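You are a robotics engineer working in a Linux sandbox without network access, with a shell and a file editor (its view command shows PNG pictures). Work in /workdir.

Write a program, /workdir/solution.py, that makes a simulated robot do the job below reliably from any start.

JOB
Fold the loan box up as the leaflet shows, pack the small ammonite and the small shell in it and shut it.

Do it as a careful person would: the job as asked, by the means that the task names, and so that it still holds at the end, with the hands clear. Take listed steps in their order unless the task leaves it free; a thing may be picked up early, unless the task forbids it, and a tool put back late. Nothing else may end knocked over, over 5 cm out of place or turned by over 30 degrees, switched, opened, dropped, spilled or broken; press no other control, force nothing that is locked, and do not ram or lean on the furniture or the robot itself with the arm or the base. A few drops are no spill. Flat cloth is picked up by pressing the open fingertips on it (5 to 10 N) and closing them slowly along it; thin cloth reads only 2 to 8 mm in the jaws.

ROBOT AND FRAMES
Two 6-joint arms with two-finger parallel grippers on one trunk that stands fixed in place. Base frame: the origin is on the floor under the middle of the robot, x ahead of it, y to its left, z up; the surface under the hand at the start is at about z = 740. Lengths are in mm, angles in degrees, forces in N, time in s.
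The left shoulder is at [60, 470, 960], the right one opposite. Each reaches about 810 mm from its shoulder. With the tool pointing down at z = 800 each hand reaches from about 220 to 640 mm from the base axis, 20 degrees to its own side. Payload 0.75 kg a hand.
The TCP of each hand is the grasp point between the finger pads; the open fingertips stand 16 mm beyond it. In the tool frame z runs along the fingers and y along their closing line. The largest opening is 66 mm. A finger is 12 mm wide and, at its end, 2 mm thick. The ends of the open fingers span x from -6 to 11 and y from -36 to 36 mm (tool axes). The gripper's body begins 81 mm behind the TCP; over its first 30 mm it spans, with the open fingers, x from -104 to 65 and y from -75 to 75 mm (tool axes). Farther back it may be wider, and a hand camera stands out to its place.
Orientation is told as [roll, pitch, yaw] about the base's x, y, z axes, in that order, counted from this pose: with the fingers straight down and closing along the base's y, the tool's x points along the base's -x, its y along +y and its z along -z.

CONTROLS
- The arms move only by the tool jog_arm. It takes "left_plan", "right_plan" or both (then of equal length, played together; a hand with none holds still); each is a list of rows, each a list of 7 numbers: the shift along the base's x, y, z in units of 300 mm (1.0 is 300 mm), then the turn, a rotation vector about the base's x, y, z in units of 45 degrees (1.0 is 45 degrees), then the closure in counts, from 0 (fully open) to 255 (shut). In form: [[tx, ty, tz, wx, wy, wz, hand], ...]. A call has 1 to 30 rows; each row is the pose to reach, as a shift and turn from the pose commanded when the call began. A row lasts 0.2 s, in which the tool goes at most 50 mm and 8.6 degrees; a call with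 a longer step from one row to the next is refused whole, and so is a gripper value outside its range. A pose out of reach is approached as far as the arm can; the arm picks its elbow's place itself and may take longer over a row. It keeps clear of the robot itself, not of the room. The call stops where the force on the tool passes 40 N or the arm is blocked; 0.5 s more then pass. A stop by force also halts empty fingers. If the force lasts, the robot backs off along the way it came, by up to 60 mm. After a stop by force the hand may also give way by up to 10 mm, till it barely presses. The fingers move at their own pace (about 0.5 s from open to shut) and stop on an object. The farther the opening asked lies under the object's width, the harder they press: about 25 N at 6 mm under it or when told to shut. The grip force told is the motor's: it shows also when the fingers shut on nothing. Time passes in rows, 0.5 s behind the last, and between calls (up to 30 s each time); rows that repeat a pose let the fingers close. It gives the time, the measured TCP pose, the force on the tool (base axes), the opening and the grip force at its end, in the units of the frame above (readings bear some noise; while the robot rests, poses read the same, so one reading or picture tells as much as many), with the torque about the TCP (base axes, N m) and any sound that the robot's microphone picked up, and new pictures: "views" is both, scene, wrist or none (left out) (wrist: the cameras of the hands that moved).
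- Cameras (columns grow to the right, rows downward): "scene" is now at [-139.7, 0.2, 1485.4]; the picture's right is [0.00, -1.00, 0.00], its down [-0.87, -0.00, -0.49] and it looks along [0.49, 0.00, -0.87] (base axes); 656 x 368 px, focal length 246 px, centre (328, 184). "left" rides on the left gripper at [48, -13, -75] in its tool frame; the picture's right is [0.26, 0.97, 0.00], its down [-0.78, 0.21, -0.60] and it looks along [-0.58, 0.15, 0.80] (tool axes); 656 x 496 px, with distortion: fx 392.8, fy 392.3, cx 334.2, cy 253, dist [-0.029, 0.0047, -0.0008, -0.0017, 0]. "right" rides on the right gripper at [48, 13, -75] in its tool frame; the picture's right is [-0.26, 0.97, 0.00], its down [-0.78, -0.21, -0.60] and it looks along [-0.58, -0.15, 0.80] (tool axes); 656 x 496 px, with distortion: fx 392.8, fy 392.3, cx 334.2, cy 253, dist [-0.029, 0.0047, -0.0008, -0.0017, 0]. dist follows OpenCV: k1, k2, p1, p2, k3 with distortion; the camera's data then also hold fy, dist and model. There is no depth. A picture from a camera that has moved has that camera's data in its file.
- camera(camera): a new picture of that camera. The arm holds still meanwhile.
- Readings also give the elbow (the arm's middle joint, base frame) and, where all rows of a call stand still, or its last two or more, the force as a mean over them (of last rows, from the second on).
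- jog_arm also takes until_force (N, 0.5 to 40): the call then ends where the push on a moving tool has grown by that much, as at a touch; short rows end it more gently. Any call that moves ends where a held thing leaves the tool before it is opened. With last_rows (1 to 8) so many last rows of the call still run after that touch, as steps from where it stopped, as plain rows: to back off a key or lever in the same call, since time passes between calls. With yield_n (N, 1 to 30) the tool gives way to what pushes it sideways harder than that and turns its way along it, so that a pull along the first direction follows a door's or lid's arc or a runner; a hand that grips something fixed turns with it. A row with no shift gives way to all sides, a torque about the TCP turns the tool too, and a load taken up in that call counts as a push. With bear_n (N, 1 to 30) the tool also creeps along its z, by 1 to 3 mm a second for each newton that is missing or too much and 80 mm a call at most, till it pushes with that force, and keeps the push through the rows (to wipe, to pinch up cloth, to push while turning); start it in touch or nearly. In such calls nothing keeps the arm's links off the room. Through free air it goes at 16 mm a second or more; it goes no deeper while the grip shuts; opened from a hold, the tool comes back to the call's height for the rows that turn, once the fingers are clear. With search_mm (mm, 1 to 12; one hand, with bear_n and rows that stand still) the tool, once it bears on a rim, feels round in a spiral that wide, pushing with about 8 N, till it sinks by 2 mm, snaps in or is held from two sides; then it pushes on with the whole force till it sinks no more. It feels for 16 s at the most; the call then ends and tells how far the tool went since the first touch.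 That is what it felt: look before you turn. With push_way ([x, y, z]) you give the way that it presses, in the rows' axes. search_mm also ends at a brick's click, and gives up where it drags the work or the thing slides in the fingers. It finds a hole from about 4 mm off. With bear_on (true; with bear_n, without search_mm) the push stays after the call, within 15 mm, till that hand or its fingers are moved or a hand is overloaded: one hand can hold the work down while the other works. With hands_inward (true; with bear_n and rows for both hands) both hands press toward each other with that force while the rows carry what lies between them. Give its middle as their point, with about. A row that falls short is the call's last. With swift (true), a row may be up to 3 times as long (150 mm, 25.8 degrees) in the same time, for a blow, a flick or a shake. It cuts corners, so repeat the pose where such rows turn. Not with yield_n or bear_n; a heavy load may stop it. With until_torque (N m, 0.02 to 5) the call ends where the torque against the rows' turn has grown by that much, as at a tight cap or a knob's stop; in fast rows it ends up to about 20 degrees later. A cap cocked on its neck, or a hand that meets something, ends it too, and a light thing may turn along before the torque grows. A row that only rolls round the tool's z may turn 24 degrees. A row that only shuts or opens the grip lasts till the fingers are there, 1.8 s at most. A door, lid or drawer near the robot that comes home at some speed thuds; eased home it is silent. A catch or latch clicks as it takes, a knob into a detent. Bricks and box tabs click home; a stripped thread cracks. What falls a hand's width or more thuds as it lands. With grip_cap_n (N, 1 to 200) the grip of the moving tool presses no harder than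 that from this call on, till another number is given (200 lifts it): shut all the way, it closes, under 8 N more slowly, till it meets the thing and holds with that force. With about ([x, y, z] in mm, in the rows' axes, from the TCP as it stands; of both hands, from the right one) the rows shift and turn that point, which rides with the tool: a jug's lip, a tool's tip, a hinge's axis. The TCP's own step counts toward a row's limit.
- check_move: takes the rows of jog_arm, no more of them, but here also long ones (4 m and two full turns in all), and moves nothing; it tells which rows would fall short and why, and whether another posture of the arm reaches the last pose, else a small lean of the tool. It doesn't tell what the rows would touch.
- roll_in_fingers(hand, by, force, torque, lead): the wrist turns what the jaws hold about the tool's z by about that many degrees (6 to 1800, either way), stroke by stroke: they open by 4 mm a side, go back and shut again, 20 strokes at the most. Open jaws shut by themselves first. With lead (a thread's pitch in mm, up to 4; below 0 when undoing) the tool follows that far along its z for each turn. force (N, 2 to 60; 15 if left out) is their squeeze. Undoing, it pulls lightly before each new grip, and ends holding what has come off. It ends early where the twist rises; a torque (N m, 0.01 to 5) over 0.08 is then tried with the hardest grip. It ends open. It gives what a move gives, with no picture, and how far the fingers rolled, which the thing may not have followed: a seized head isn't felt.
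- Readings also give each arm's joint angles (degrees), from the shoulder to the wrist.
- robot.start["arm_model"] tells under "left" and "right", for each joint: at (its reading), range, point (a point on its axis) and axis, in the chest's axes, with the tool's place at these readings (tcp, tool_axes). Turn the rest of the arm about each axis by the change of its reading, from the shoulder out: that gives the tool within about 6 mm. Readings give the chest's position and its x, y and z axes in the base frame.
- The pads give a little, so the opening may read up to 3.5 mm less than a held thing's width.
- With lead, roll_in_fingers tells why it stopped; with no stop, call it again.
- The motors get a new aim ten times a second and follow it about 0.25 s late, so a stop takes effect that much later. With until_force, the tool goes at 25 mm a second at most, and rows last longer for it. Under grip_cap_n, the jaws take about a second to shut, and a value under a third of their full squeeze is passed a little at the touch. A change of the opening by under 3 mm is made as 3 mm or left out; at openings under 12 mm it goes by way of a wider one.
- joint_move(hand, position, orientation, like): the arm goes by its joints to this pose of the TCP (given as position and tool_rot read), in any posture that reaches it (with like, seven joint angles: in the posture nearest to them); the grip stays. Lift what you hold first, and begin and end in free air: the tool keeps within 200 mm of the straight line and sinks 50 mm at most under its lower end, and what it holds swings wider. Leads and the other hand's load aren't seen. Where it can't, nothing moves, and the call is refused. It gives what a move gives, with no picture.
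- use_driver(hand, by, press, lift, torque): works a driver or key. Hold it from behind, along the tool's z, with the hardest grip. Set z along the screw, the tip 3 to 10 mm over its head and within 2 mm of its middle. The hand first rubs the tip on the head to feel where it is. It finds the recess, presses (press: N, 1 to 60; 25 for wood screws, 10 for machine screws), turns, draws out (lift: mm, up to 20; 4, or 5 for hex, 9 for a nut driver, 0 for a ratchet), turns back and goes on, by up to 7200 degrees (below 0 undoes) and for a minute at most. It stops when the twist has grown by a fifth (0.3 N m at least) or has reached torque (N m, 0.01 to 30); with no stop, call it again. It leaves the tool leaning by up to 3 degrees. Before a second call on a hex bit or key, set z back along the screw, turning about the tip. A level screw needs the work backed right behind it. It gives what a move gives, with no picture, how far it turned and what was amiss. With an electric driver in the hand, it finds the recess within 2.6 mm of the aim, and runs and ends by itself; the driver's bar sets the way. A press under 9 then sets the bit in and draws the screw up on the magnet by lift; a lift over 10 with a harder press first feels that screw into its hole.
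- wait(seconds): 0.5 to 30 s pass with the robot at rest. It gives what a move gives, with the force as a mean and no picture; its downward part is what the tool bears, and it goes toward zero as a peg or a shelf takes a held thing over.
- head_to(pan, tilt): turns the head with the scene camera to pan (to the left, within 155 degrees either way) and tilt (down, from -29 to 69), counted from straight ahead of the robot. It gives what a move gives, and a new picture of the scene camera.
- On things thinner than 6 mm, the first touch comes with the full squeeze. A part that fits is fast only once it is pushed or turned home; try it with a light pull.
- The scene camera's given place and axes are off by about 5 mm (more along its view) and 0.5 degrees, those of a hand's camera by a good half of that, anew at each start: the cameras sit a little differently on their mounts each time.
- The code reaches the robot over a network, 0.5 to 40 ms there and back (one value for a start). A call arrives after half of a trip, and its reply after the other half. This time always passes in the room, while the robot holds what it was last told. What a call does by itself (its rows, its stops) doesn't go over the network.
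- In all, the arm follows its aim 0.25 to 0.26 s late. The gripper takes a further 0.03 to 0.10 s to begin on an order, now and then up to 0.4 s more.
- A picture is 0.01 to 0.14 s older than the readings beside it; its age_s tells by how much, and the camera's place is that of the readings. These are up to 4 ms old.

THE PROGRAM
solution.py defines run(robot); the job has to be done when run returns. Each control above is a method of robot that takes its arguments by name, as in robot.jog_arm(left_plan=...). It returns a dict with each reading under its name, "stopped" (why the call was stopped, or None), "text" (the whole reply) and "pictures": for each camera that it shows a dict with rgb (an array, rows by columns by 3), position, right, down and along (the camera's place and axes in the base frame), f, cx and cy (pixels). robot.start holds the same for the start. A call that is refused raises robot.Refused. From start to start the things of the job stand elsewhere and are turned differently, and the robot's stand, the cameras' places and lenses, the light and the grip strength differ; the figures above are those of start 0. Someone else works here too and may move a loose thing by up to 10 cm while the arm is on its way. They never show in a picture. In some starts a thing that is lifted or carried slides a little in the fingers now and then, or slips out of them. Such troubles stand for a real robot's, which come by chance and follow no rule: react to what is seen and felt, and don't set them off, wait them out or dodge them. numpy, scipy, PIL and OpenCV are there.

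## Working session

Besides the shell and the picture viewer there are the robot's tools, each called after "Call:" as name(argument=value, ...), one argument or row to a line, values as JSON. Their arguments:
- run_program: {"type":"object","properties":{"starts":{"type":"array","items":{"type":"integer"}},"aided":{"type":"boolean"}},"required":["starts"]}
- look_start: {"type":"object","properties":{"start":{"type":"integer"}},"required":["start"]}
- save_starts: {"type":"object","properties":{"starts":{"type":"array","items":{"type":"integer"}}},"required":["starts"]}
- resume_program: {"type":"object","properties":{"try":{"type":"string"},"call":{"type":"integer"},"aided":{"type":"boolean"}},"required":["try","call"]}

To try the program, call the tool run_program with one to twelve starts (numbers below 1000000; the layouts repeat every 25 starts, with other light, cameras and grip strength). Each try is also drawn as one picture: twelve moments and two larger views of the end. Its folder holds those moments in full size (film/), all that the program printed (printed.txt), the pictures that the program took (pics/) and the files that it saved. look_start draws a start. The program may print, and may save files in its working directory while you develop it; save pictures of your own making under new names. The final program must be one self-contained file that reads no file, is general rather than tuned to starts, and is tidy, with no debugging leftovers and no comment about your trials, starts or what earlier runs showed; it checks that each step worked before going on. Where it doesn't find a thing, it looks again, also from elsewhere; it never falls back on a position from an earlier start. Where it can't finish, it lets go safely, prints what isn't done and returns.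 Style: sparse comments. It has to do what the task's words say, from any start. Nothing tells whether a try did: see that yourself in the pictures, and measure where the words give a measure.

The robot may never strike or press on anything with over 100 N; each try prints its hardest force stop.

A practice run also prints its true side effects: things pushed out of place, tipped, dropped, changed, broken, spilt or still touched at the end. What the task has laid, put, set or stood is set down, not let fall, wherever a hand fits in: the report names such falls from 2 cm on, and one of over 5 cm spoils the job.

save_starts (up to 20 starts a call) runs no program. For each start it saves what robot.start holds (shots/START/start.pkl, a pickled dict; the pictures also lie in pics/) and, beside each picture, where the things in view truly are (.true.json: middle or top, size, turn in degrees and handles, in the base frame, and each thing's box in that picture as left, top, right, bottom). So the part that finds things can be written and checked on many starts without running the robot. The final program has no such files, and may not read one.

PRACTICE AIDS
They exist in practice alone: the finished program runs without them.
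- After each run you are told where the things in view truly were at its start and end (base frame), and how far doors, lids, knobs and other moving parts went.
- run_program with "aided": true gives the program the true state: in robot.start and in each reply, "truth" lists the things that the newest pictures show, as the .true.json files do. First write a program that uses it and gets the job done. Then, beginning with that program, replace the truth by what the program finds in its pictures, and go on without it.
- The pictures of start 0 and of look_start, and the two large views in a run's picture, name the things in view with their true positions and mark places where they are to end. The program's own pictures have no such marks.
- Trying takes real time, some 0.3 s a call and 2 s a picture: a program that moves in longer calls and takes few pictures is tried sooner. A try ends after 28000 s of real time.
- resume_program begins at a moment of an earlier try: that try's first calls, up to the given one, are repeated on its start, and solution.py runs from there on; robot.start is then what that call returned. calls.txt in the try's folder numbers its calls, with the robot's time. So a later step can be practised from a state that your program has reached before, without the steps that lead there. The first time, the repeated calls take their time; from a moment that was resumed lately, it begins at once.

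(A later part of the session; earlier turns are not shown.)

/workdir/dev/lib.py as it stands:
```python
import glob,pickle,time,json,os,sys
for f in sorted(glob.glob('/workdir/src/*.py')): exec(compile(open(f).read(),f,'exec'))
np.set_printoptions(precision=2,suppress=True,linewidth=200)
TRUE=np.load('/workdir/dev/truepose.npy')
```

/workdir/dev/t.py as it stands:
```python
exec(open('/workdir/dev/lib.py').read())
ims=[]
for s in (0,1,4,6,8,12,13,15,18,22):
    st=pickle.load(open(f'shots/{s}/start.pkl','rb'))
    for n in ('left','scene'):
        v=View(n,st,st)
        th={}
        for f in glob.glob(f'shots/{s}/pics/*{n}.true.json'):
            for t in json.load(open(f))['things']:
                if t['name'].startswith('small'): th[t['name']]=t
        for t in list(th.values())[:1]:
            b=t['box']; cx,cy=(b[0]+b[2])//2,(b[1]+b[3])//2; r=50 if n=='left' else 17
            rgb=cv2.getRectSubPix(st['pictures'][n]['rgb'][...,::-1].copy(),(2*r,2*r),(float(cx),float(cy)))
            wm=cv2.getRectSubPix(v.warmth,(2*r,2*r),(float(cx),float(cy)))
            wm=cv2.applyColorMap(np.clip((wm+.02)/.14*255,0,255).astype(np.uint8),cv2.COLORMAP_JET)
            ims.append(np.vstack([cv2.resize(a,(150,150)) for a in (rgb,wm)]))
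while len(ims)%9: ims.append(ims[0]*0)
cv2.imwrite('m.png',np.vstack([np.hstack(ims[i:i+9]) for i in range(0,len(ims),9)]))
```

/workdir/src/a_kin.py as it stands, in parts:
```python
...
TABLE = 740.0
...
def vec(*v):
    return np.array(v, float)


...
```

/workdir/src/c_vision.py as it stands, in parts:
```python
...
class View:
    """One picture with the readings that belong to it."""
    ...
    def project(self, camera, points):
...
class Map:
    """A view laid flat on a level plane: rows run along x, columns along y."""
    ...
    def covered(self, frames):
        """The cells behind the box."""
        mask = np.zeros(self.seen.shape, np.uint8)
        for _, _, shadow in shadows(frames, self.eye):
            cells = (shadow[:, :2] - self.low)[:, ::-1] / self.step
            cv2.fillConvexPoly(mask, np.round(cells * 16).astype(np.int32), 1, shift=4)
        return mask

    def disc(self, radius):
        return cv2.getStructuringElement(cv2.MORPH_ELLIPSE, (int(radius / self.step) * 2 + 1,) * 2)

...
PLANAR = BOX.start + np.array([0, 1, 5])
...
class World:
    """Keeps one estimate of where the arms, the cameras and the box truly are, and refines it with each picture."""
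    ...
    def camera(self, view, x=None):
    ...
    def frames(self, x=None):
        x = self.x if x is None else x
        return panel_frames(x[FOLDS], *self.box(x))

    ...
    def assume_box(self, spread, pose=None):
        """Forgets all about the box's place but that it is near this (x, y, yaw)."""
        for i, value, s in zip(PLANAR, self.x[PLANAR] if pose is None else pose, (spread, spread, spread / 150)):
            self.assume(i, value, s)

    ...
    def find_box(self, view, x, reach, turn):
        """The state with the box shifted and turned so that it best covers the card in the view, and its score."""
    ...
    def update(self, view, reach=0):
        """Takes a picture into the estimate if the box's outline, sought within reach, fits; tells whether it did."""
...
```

View /workdir/m.png

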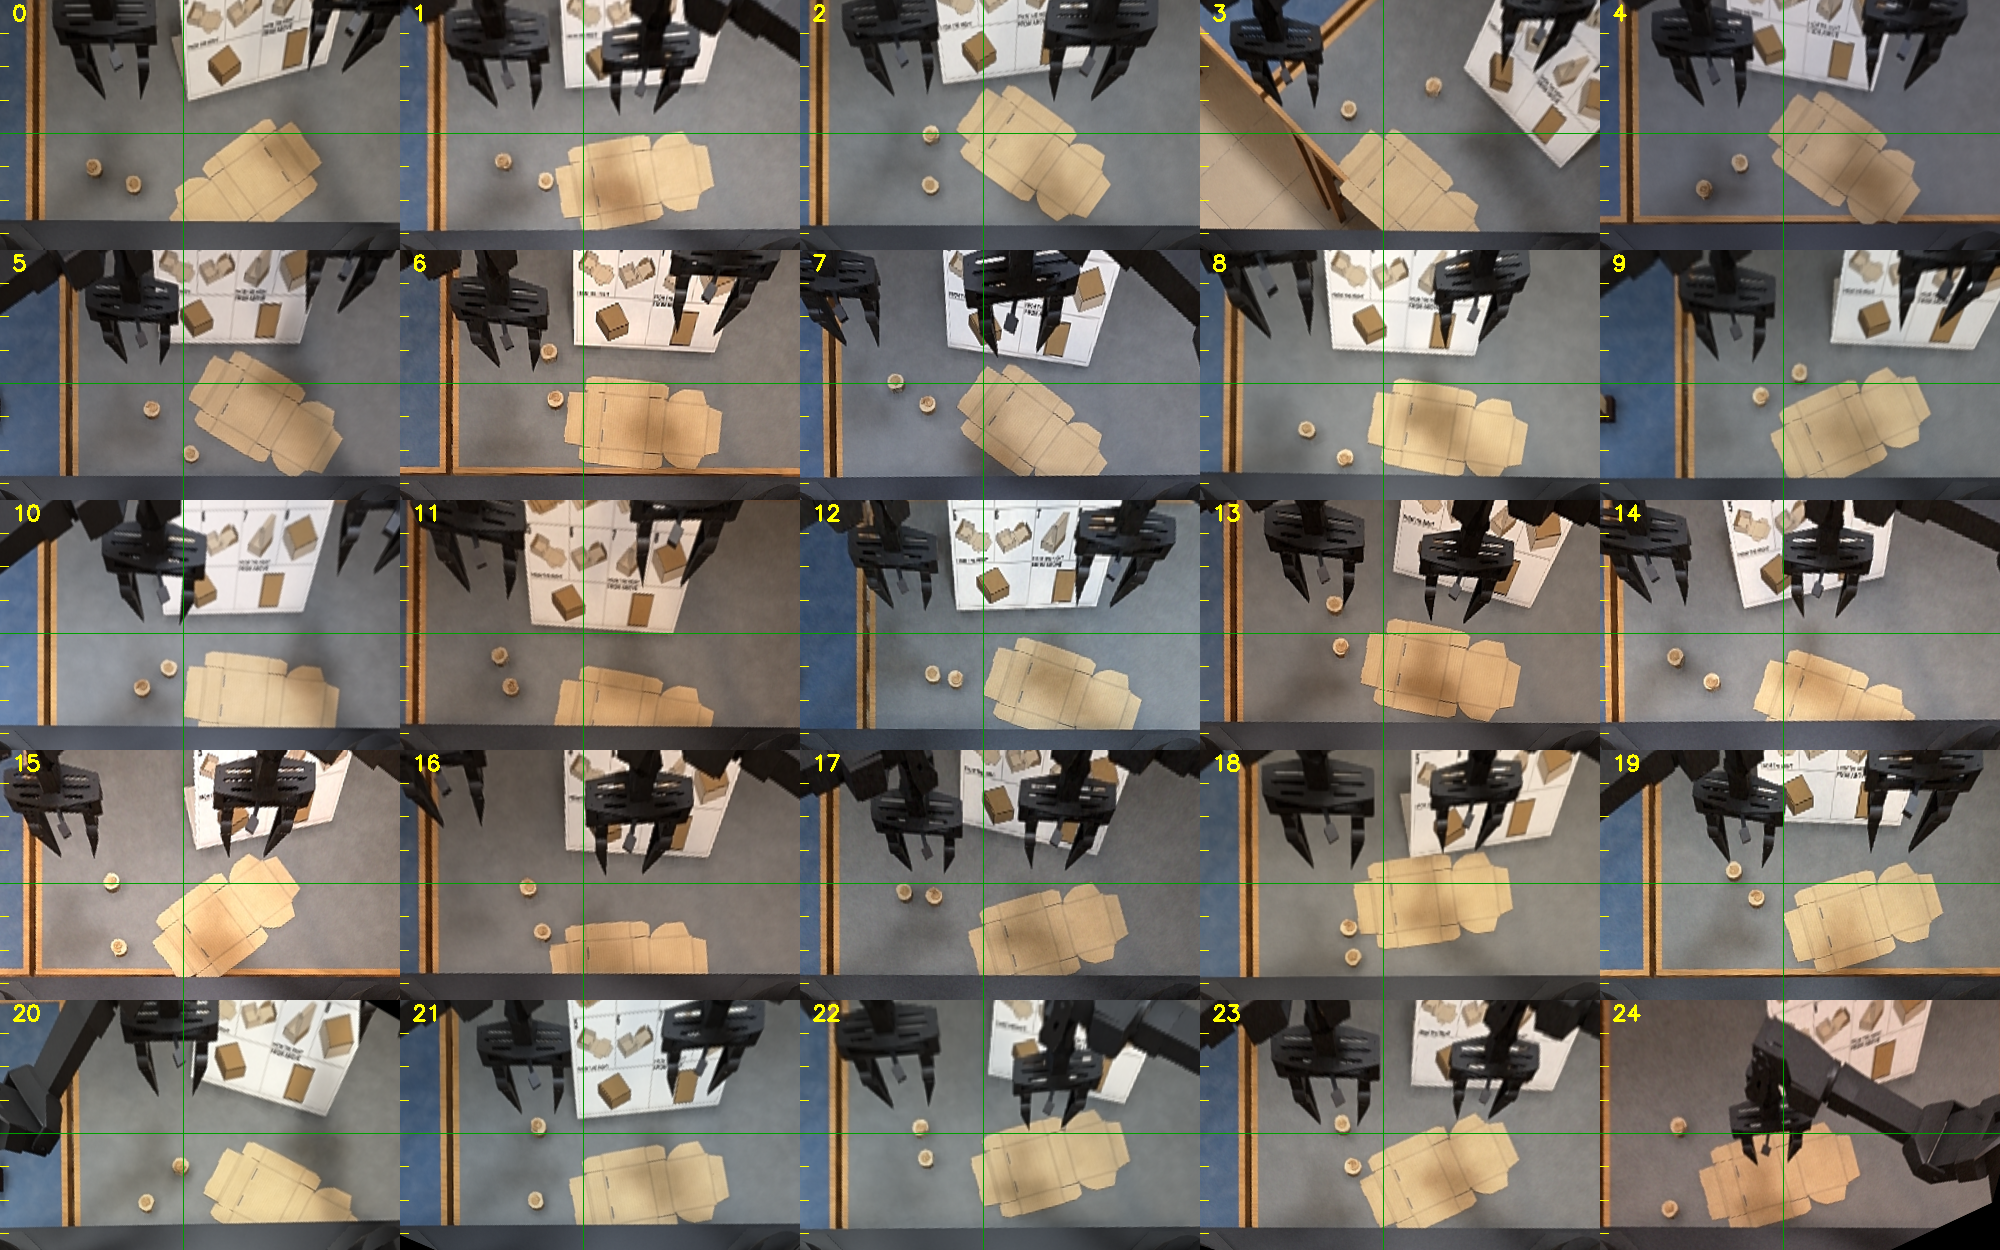

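```bash
cd /workdir && python3 - <<'E'
import json,glob
print(json.load(open(glob.glob('shots/1/pics/*left.true.json')[0]))['things'][-1])
E
sed -i "s/b=t\['box'\];/b=[v_ for k_,v_ in t.items() if isinstance(v_,list) and len(v_)==4][-1];/" dev/t.py && python3 dev/t.py && echo ok
```

```text
{'name': 'loan box right lid wing', 'centre': [298.0, -291.0, 741.0], 'handles': [[285.0, -305.0, 741.0]], 'moves': 'turns', 'axis': [-0.17, 0.98, 0.0], 'pivot': [315.0, -285.0, 741.0], 'now': 0.0, 'shut_open': [90.0, 0.0]}Traceback (most recent call last):
  File "/workdir/dev/t.py", line 12, in <module>
    b=[v_ for k_,v_ in t.items() if isinstance(v_,list) and len(v_)==4][-1]; cx,cy=(b[0]+b[2])//2,(b[1]+b[3])//2; r=50 if n=='left' else 17
      ~~~~~~~~~~~~~~~~~~~~~~~~~~~~~~~~~~~~~~~~~~~~~~~~~~~~~~~~~~~~~~~~~^^^^
IndexError: list index out of range
```

```bash
cd /workdir && python3 - <<'E'
s=open('dev/t.py').read()
s=s.replace("b=[v_ for k_,v_ in t.items() if isinstance(v_,list) and len(v_)==4][-1]; cx,cy=(b[0]+b[2])//2,(b[1]+b[3])//2;","cx,cy=v.project(v.given,vec(*t['centre']));")
open('dev/t.py','w').write(s)
E
python3 dev/t.py && echo ok
```

```text
ok
```

View /workdir/m.png

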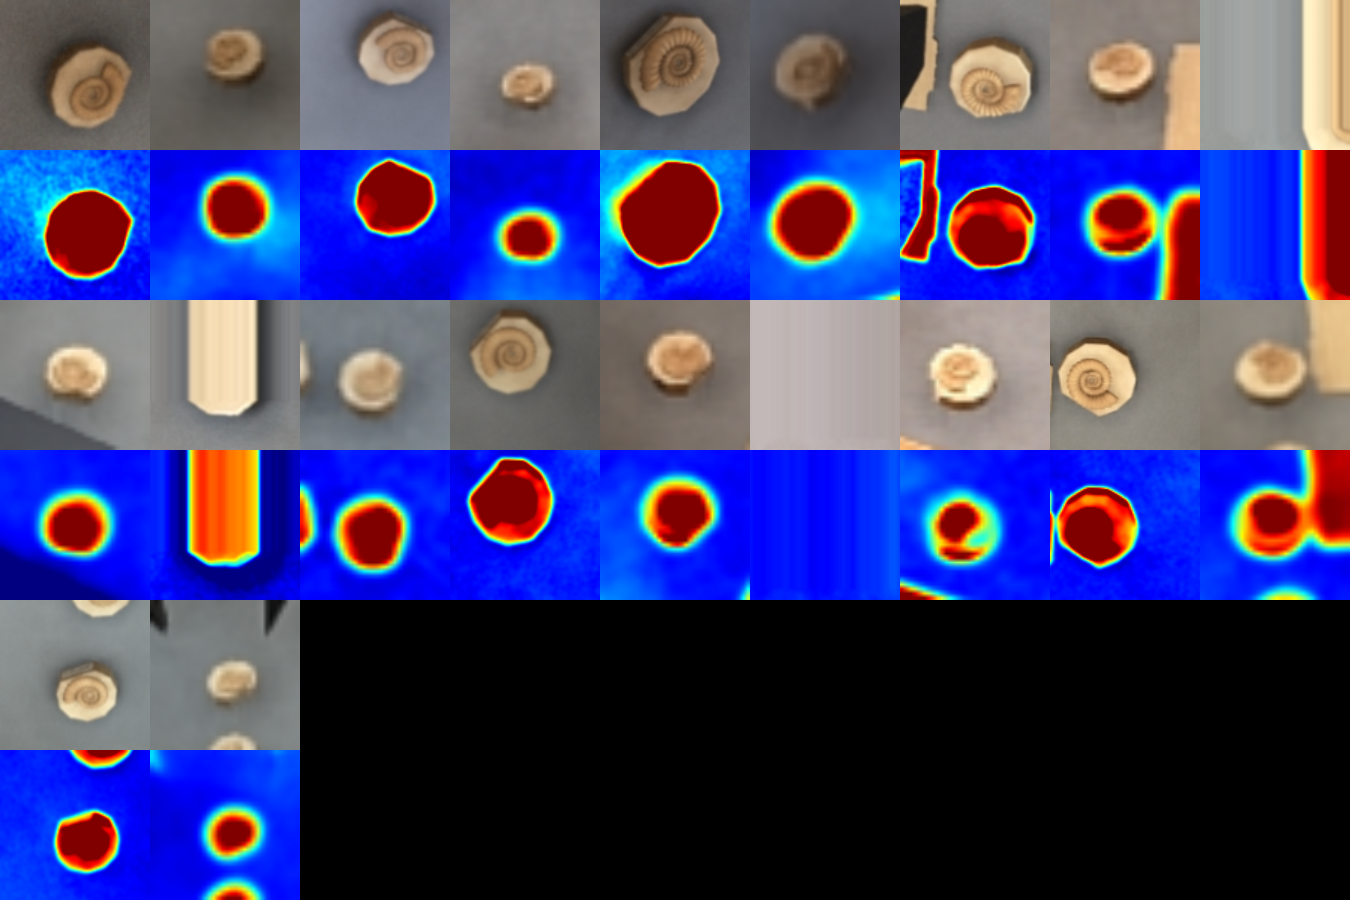

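```bash
cd /workdir && cat >> src/c_vision.py <<'E'
FOSSIL_HEIGHT = 23.0


def find_fossils(world, view):
    """The middles of the small warm discs that lie free on the mat, the clearest first."""
    flat = Map(view, world.camera(view), (170, -500), (760, 500), 2.0)
    known = flat.seen & (cv2.dilate(flat.covered(world.frames()), flat.disc(5)) == 0)
    warm = np.clip((flat.warmth - 0.03) / 0.03, 0, 1) * known
    mat = known & (np.abs(flat.warmth) < 0.03)
    if mat.sum() < 500:
        return []

    def mean(image, kernel):
        return cv2.filter2D(image.astype(np.float32), -1, kernel / kernel.sum(), borderType=cv2.BORDER_CONSTANT)

    ring = flat.disc(48) - np.pad(flat.disc(36), 6)
    dim = flat.light < 1.35 * np.median(flat.light[mat])
    score = mean(warm, flat.disc(20)) - mean(known & ~(mat & dim), ring) / np.maximum(mean(known, ring), 0.01)
    score *= mean(known, ring) > 0.5
    found = []
    while score.max() > 0.65:
        middle = flat.points.reshape(-1, 3)[score.argmax()]
        for _ in range(4):
            weight = warm * (np.linalg.norm(flat.points - middle, axis=2) < 36)
            middle = np.tensordot(weight, flat.points, 2) / weight.sum()
        score[np.linalg.norm(flat.points - middle, axis=2) < 46] = 0
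        found.append(middle + (flat.eye - middle) * FOSSIL_HEIGHT / 2 / (flat.eye[2] - TABLE))
    return found


E
cat > dev/t.py <<'E'
exec(open('/workdir/dev/lib.py').read())
for s in range(25):
    st=pickle.load(open(f'shots/{s}/start.pkl','rb')); th={}
    for f in glob.glob(f'shots/{s}/pics/*.true.json'):
        for t in json.load(open(f))['things']:
            if t['name'].startswith('small'): th[t['name']]=vec(*t['centre'])
    w=World(st); v=View('scene',st,st); sc,x=w.find_box(v,w.x,300,np.pi); w.assume_box(15,x[PLANAR]); w.quality=(0,0,0); ok=w.update(v); line=f'{s} {sc:.2f} {ok} {np.round(w.quality)} {(w.x[PLANAR]-TRUE[s][:3])[:2].round()}'
    for n in ('scene','left','right'):
        v=View(n,st,st); w.quality=(0,0,0); ok=w.update(v,60) if n!='scene' else ''
        F=find_fossils(w,v); line+=f' | {n[0]} {str(ok)[:1]} '+' '.join(str(round(min(np.linalg.norm(f-t) for t in th.values()))) for f in F)
    print(line)
E
python3 dev/t.py
```

```text
0 0.56 True [308. 436.   2.] [10. -9.] | s  13 14 | l T 11 12 | r T 
1 0.75 True [433. 436.   1.] [-4. -3.] | s  7 9 | l T 4 7 | r T 
2 0.82 True [436. 437.   5.] [ -3. -11.] | s  12 13 | l T 13 | r T 
3 0.50 True [286. 439.   1.] [-8.  4.] | s  10 13 201 | l F 11 | r F 
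4 0.72 True [408. 438.   3.] [0. 5.] | s  4 5 525 | l T 2 5 | r T 
5 0.67 True [433. 438.   0.] [ 4. -1.] | s  4 4 | l F 6 | r T 
6 0.57 True [370. 437.   1.] [ 7. -1.] | s  7 5 | l T 7 6 | r T 
7 0.73 True [347. 369.   0.] [-2.  1.] | s  4 7 | l T 4 7 | r T 4
8 0.73 True [423. 436.   2.] [ 0. -4.] | s  3 4 | l T 5 | r T 
9 0.71 True [389. 433.   1.] [-3.  1.] | s  6 6 | l T 5 | r T 
10 0.44 True [290. 432.   1.] [2. 6.] | s  5 6 | l T 6 5 | r T 
11 0.42 True [235. 367.   0.] [0. 4.] | s  3 2 | l T 1 3 | r T 
12 0.55 True [329. 438.   1.] [-2.  1.] | s  4 3 | l F 7 | r T 
13 0.78 True [435. 435.   0.] [ 9. -1.] | s  7 10 | l T 6 9 | r T 
14 0.45 True [248. 407.   1.] [11.  1.] | s  5 4 | l F 22 12 | r T 
15 0.68 True [380. 436.   3.] [4. 7.] | s  9 8 143 201 | l T 8 | r T 
16 0.43 True [240. 395.   1.] [7. 9.] | s  11 13 | l F 13 | r T 6
17 0.64 True [342. 434.   0.] [6. 9.] | s  11 11 437 | l T 9 9 | r T 
18 0.81 True [434. 436.   0.] [-1.  3.] | s  4 2 | l T 3 2 | r T 
19 0.57 True [403. 432.   1.] [-1.  2.] | s  2 4 | l F 6 8 | r T 
20 0.37 True [264. 392.   0.] [ 9. -4.] | s  7 3 | l T 3 | r T 
21 0.57 True [329. 436.   0.] [7. 1.] | s  5 6 | l T 8 16 | r T 
22 0.71 True [413. 401.   1.] [ 3. -1.] | s  5 5 | l T 6 5 | r T 
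23 0.77 True [407. 432.   1.] [-5.  1.] | s  4 6 | l T 4 6 | r T 
24 0.81 True [354. 353.   1.] [-1.  2.] | s  2 1 | l T 1 | r T 
```

```bash
cd /workdir && for r in 020 025 028 031; do echo "## $r"; awk '/^def run\(robot\)/{p=1} p' runs/${r}_start1/solution.py | cut -c1-260; grep -v "^ *\[" runs/${r}_start1/printed.txt | cut -c1-150 | tail -14; done
```

```text
## 020
def run(robot):
    spy,rig=fresh(robot); w=rig.world; views=[]
    rig.play({h:rig.path(h,[PARK[h]],40) for h in HANDS})
    R0=lean(-75,42,X); p=vec(400,40,830)
    Rr=natural(w,'right',vec(380,-150,950),lean(80,12,X))
    for at in (vec(400,-130,990),vec(330,-120,1000)):
        rig.move('right',Pose(at,Rr),step=40)
        for roll in (-110,-90,-60,-30,0,30,60,90,110)[::1 if at[0]>350 else -2]:
            rig.move('left',Pose(p,natural(w,'left',p,R0)@rot(Z*rad(roll))),step=40)
            v=rig.view('right'); views.append((v.rgb.astype(np.uint8),w.camera(v),v.focal,v.centre,v.dist,rig.pose('left').p,rig.pose('left').R))
    pickle.dump(views,open('hull.pkl','wb'))
    rig.move('right',PARK['right'],step=40)
    for name,to in (('small ammonite',vec(430,320,751)),('small shell',vec(330,300,751))):
        c=vec(*spy.truth[name]['centre']); R=natural(w,'left',c,lean(0,0,Y))
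        g=Pose(c*(1,1,0)+Z*(TABLE+TIP_Z+3),R)
        travel(rig,'left',g,820,30); rig.settle('left'); rig.move('left',g,step=10); f0=rig.force('left')
        rig.play({'left':[g.shifted(gap=0)]*7},free=False,grip_cap_n=12); print(name,'gap',rig.reply['left_finger_gap'],rig.reply['left_gripper_force'])
        g=g.shifted(gap=0); t=Pose(to*(1,1,0)+Z*g.p[2],R,0)
        rig.move('left',g.shifted(Z*30),t.shifted(Z*30),t.shifted(Z*8),step=20); print(rig.force('left'),rig.reply['left_finger_gap'],spy.truth[name]['centre'])
        rig.move('left',t.shifted(-Z),step=4,free=False); rig.move('left',t.shifted(gap=OPEN),free=False,grip_cap_n=200); rig.move('left',t.shifted(Z*50,gap=OPEN))
    rig.move('left',PARK['left'],step=40)
    o,B=w.box(); at=vec(0,30,1.5); R=natural(w,'right',o,lean(100,12,B[:,0]))
    a=Pose(o+B@at-tip(R),R); travel(rig,'right',a,820,6); rig.settle('right')
    rig.move('right',a.shifted(push=-10*Z),step=3,free=False); print('press',rig.force('right'),rig.pose('right').p-a.p)
    o2,B2=vec(340,-120,o[2]),rot(Z*np.pi); R2=B2@B.T@R
    b=Pose(o2+B2@at-tip(R2),R2,push=-10*Z)
    rig.move('right',b,step=6,free=False); print('dragged',rig.force('right'),rig.pose('right').p-b.p,spy.box())
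    rig.move('right',b.shifted(Z*3),b.shifted(Z*20),step=5,free=False); print(spy.box())
    w.assume_box(*o2[:2],np.pi,6)
    for h in (100,160):
        rig.move('right',Pose((350,-230,740+h),natural(w,'right',o,lean(80,0,X))),step=40); print(w.update(rig.view('right')),w.quality,w.x[BOX][:2],deg(w.x[BOX][5]),spy.box())
    save_state(rig,spy,'a')
small ammonite gap 48.4 10.1
small shell gap 43.7 10.4
press [-4.8 -4.8 19.6] [ 0.1 -2.6  0.1]
dragged [3.6 2.5 4. ] [ 4.5 -0.9  0.5] ([341.0, -106.0, 741.0], -169.0, 0)
([339.0, -107.0, 741.0], -169.0, 0)
True (np.int64(320), np.int64(320)) [ 340.5 -111.3] 190.19638030191118 ([339.0, -107.0, 741.0], -169.0, 0)
True (np.int64(365), np.int64(365)) [ 340.5 -111.4] 190.20016509118446 ([339.0, -107.0, 741.0], -169.0, 0)
STATE a call 68
## 025
def run(robot):
    try: go(robot)
    except SystemExit: print('FAILED')
def go(robot):
    spy,rig=resume(robot,'023_start1/b'); w=rig.world; L=Lab(spy,rig); h='left'
    view=Pose((345,130,870),natural(w,'left',vec(345,130,870),lean(-85,0,X)))
    L.hold('right',0,100,force=12,height=860); L.shift(345,5); rig.move(h,view); L.look(h)
    L.ear(h,'left front ear',False,wait=5); L.need('left front ear',50); L.ear(h,'right front ear',True,wait=2)
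    L.release(); L.hold('right',0,40,45,22,height=850); rig.move(h,view); L.look(h)
    save_state(rig,spy,'a')
    c=Crease(w,'front'); f=L.edge_finger(h,c,0)
    L.lift(f,c,103.2,7,2,54); L.need('front wall',10)
    L.sweep(f,c,103.2,22,90,2,88); spy.wait(seconds=5); L.show('held',f)
    rig.move(h,*[f.at(c.at(88,a)-c.ray(a+90)*1.5) for a in (80,70,60,50,40)],f.at(c.at(120,40)),step=10,free=False); L.show('rest')
    rig.move(h,rig.goal[h].shifted(Z*50),view.shifted(vec(0,40,30))); L.look(h)
    save_state(rig,spy,'b')
    f,p0=L.roll_pose(h,c,0)
    ride=lambda a,force: f.at(c.at(103.2,a)-Z*15+c.out*3.5,c.ray(a+90)*force,60)
    travel(rig,h,ride(40,0),870,0)
    rig.move(h,*[ride(a,2*(a>50)) for a in range(50,91,10)],step=10,free=False); L.show('up',f)
    b0=0
    for b in (30,60,90,120,150,180):
        ps=[L.roll_pose(h,c,x,5 if x<=90 else 3) for x in np.linspace(b0,b,6)[1:]]; b0=b
        rig.play({h:[p for _,p in ps]},free=False); print('gap',rig.reply['left_finger_gap'],end=' '); L.show(b,ps[-1][0])
        if b in (90,150): spy.camera(camera='left')
    rig.play({h:[rig.goal[h].shifted(gap=0)]*5},free=False,grip_cap_n=20); print('gap',rig.reply['left_finger_gap'],end=' '); L.show('squeeze',f)
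    save_state(rig,spy,'c')
    rig.play({h:[rig.goal[h].shifted(gap=30)]*4},free=False,grip_cap_n=200); L.show('open',f)
    rig.move(h,rig.goal[h].shifted(Z*60),view); L.look(h); L.show('end')
    save_state(rig,spy,'d')
gap 2.2 90 tip [-51.7 -65.1  28.3] F [ 4.2 -4.2 -0.4] lfront ear=90 [366.0, -6.0, 742.0] -177.0 0
gap 2.2 150 tip [-66.9 -35.9  27.2] F [ 4.9 -6.1  0.4] lside=83 lfront ear=149 [366.0, -6.0, 742.0] -177.0 0
rest  lside=76 lfront ear=87 [366.0, -6.0, 741.0] -177.0 0
q6 [159, 9]
gap 1.9 grip tip [  83.6 -100.8   22.9] F [-0.4  0.2  3.3] rside=85 [366.0, -6.0, 741.0] -177.0 0
gap 2.2 90 tip [ 51.1 -65.6  27.6] F [ 1.7 -2.5 -0.2] rside=84 rfront ear=89 [366.0, -6.0, 742.0] -177.0 1
gap 2.2 150 tip [ 66.9 -35.5  25. ] F [ 2.1 -3.4 -0.3] rfront ear=150 [366.0, -6.0, 742.0] -177.0 0
rest  rfront ear=84 [366.0, -6.0, 741.0] -177.0 0
look True 242 393 [367.8  -7.5] 182.8 [367.0, -5.0, 741.0] -177.0 0
STATE a call 33
in tip [  -0.5 -174.3   -1.3] F [ 2.8 -9.1  8.5]  [367.0, -4.0, 741.0] -177.0 0
arc tip [   6.9 -123.7   79.6] F [ 1.8 -4.1  0.4]  [368.0, -4.0, 741.0] -177.0 0
beside tip [  -0.1 -185.1    5. ] F [-0.6  0.9  1.2]  [368.0, -4.0, 741.0] -177.0 0
FAILED
## 028
def run(robot):
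    try: go(robot)
    except SystemExit: print('FAILED')
def go(robot):
    spy,rig=resume(robot,'025_start1/a'); w=rig.world; L=Lab(spy,rig); h='left'
    view=Pose((345,130,870),natural(w,'left',vec(345,130,870),lean(-85,0,X)))
    L.holding('right',22)
    c=Crease(w,'front'); f=L.edge_finger(h,c,0)
    c2=Crease(w,'front'); c2.origin=c.at(52.4,0); L.lift(f,c2,50.8,16,4,54); L.need('inner wall',3)
    L.sweep(f,c,101,7,30,2.5,86); L.sweep(f,c,101,30,60,2.5,86); L.sweep(f,c,101,60,92,2.5,86); spy.wait(seconds=5); L.show('held',f)
    rig.move(h,*[f.at(c.at(88,a)-c.ray(a+90)*1.5) for a in (80,70,60,50,40)],f.at(c.at(120,40)),step=10,free=False); L.show('rest')
    rig.move(h,rig.goal[h].shifted(Z*50),view.shifted(vec(0,40,30))); L.look(h)
    save_state(rig,spy,'b')
    f,p0=L.roll_pose(h,c,0)
    ride=lambda a,force: f.at(c.at(103.2,a)-Z*15+c.out*3.5,c.ray(a+90)*force,60)
    travel(rig,h,ride(40,0),870,0)
    rig.move(h,*[ride(a,2*(a>50)) for a in range(50,91,10)],step=10,free=False); L.show('up',f)
    b0=0
    for b in (30,60,90,120,150,180):
        ps=[L.roll_pose(h,c,x,5 if x<=90 else 3) for x in np.linspace(b0,b,6)[1:]]; b0=b
        rig.play({h:[p for _,p in ps]},free=False); print('gap',rig.reply['left_finger_gap'],end=' '); L.show(b,ps[-1][0])
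        if b in (90,150): spy.camera(camera='left')
    rig.play({h:[rig.goal[h].shifted(gap=0)]*5},free=False,grip_cap_n=20); print('gap',rig.reply['left_finger_gap'],end=' '); L.show('squeeze',f)
    save_state(rig,spy,'c')
    rig.play({h:[rig.goal[h].shifted(gap=30)]*4},free=False,grip_cap_n=200); L.show('open',f)
    rig.move(h,rig.goal[h].shifted(Z*60),view); L.look(h); L.show('end')
    save_state(rig,spy,'d')
STATE b call 13
up tip [  0.6 -71.5  89.1] F [ 2.1 -3.5 -0.1] rside=82 rfront ear=88 inner wall=20 wall top=7 front wall=80 [368.0, -4.0, 741.0] -177.0 0
gap 59.8 30 tip [  2.  -48.5  85.1] F [ 2.2 -4.3  1.7] rfront ear=91 lfront ear=92 inner wall=26 wall top=11 front wall=91 [368.0, -4.0, 741.0] -177.0
gap 51.5 60 tip [  2.  -38.9  72. ] F [ 2.1 -5.6  5.1] lside=77 rfront ear=98 lfront ear=94 inner wall=46 wall top=15 [368.0, -4.0, 741.0] -177.0 0
gap 42.5 90 tip [  1.  -33.8  56.1] F [ 4.4 -5.6  8.6] lside=78 rfront ear=94 lfront ear=92 inner wall=79 wall top=11 [368.0, -4.0, 741.0] -177.0 0
gap 38.4 120 tip [  0.1 -32.7  47.8] F [ 6.6 -9.8 16.6] lside=80 inner wall=92 [368.0, -4.0, 741.0] -177.0 0
gap 34.4 150 tip [  0.1 -35.6  39.8] F [ 6.3 -7.7 18.4] lside=81 inner wall=105 wall top=13 [368.0, -4.0, 741.0] -177.0 0
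gap 27.0 180 tip [  0.2 -43.6  39.2] F [ 3.1 -0.2 13.8] rside=83 lside=83 inner wall=112 front wall=90 [368.0, -4.0, 741.0] -177.0 0
gap 23.9 squeeze tip [  0.  -46.2  38.6] F [ 3.5 -5.  12.4] rside=84 lside=84 inner wall=117 wall top=14 [368.0, -4.0, 741.0] -177.0 0
STATE c call 24
open tip [ -0.7 -41.   35.9] F [-0.2  0.6  4.3] inner wall=116 wall top=12 [368.0, -4.0, 741.0] -177.0 0
look False 133 257 [367.8  -7.5] 182.8 [368.0, -4.0, 741.0] -177.0 0
end  lside=76 inner wall=66 wall top=4 front wall=52 [368.0, -4.0, 741.0] -177.0 0
STATE d call 27
## 031
def run(robot):
    spy,rig=resume(robot,'030_start1/c'); w=rig.world; L=Lab(spy,rig); h='left'; L.holding('right',22)
    view=Pose((345,130,870),natural(w,'left',vec(345,130,870),lean(-85,0,X)))
    c=Crease(w,'front'); R0=L.posture(h,c.origin,X,0,c.out); f=Finger(h,R0,-c.out)
    def down(z,gap,force=3): return Finger(h,R0,c.out).at(c.origin+c.out*2+Z*z,-Z*force,gap)
    for z,gap in ((26,28),(24,18)):
        rig.play({h:[down(z,gap)]*3},free=False); print('gap',rig.reply['left_finger_gap'],end=' '); L.show(z,f)
    rig.play({h:[down(24,9).shifted(gap=0,push=-2*Z)]*6},free=False,grip_cap_n=12); print('gap',rig.reply['left_finger_gap'],end=' '); L.show('squeeze',f)
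    for force in (8,14,20,26,32):
        rig.play({h:[down(24,9).shifted(gap=0,push=-(force-k)*Z) for k in (4,2,0,0)]},free=False); print('gap',rig.reply['left_finger_gap'],end=' '); L.show(force,f)
    rig.play({h:[down(24,9).shifted(gap=0,push=-k*Z) for k in (22,12,4)]},free=False); L.show('ease',f)
    rig.play({h:[rig.goal[h].shifted(gap=30)]*4},free=False,grip_cap_n=200); L.show('open',f)
    rig.move(h,rig.goal[h].shifted(Z*60),view); L.look(h); L.show('end')
    save_state(rig,spy,'d')
gap 29.1 26 tip [ -2.6 -41.8  28.2] F [ 2.6 -4.5  6.2] inner wall=97 wall top=43 front wall=90 rback ear=88 lback ear=88 rside=85 lside=85 [368.0, -4.
gap 19.5 24 tip [ -2.2 -51.3  27.7] F [-0.7  1.2  3.7] inner wall=109 wall top=46 front wall=89 rside=86 lside=86 [368.0, -4.0, 741.0] -177.0 0
gap 12.4 squeeze tip [ -2. -58.  27.] F [-1.6  2.9 -2.1] inner wall=121 wall top=49 front wall=90 rside=87 lside=87 [368.0, -4.0, 741.0] -177.0 0
gap 9.9 8 tip [ -2.  -60.4  26.8] F [-2.4  1.9  0.5] inner wall=122 wall top=53 rside=88 lside=88 [368.0, -4.0, 741.0] -177.0 0
gap 9.0 14 tip [ -2.1 -61.7  26.4] F [-1.1  1.3  7.1] inner wall=121 wall top=57 [368.0, -4.0, 741.0] -177.0 0
gap 8.4 20 tip [ -1.7 -62.   24.1] F [-1.4  3.8 10.9] inner wall=119 wall top=60 [368.0, -4.0, 741.0] -177.0 0
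gap 8.7 26 tip [ -0.6 -62.3  18.5] F [-2.4  7.5 11.3]  [368.0, -4.0, 741.0] -177.0 0
gap 8.7 32 tip [  0.7 -62.2  13.9] F [-4.6  8.6 11.9] wall top=61 [368.0, -4.0, 741.0] -177.0 0
ease tip [  1.  -62.1  13.5] F [-2.6  7.5 -7.2]  [368.0, -4.0, 741.0] -177.0 0
open tip [  1.3 -52.1  21.8] F [ 0.3  1.3 -1.9] inner wall=110 wall top=51 front wall=89 [368.0, -4.0, 741.0] -177.0 0
look False 128 270 [368.6  -6.9] 183.1 [368.0, -4.0, 741.0] -177.0 0
end  inner wall=70 wall top=33 front wall=52 rside=85 lside=76 [368.0, -4.0, 741.0] -177.0 0
STATE d call 12
```

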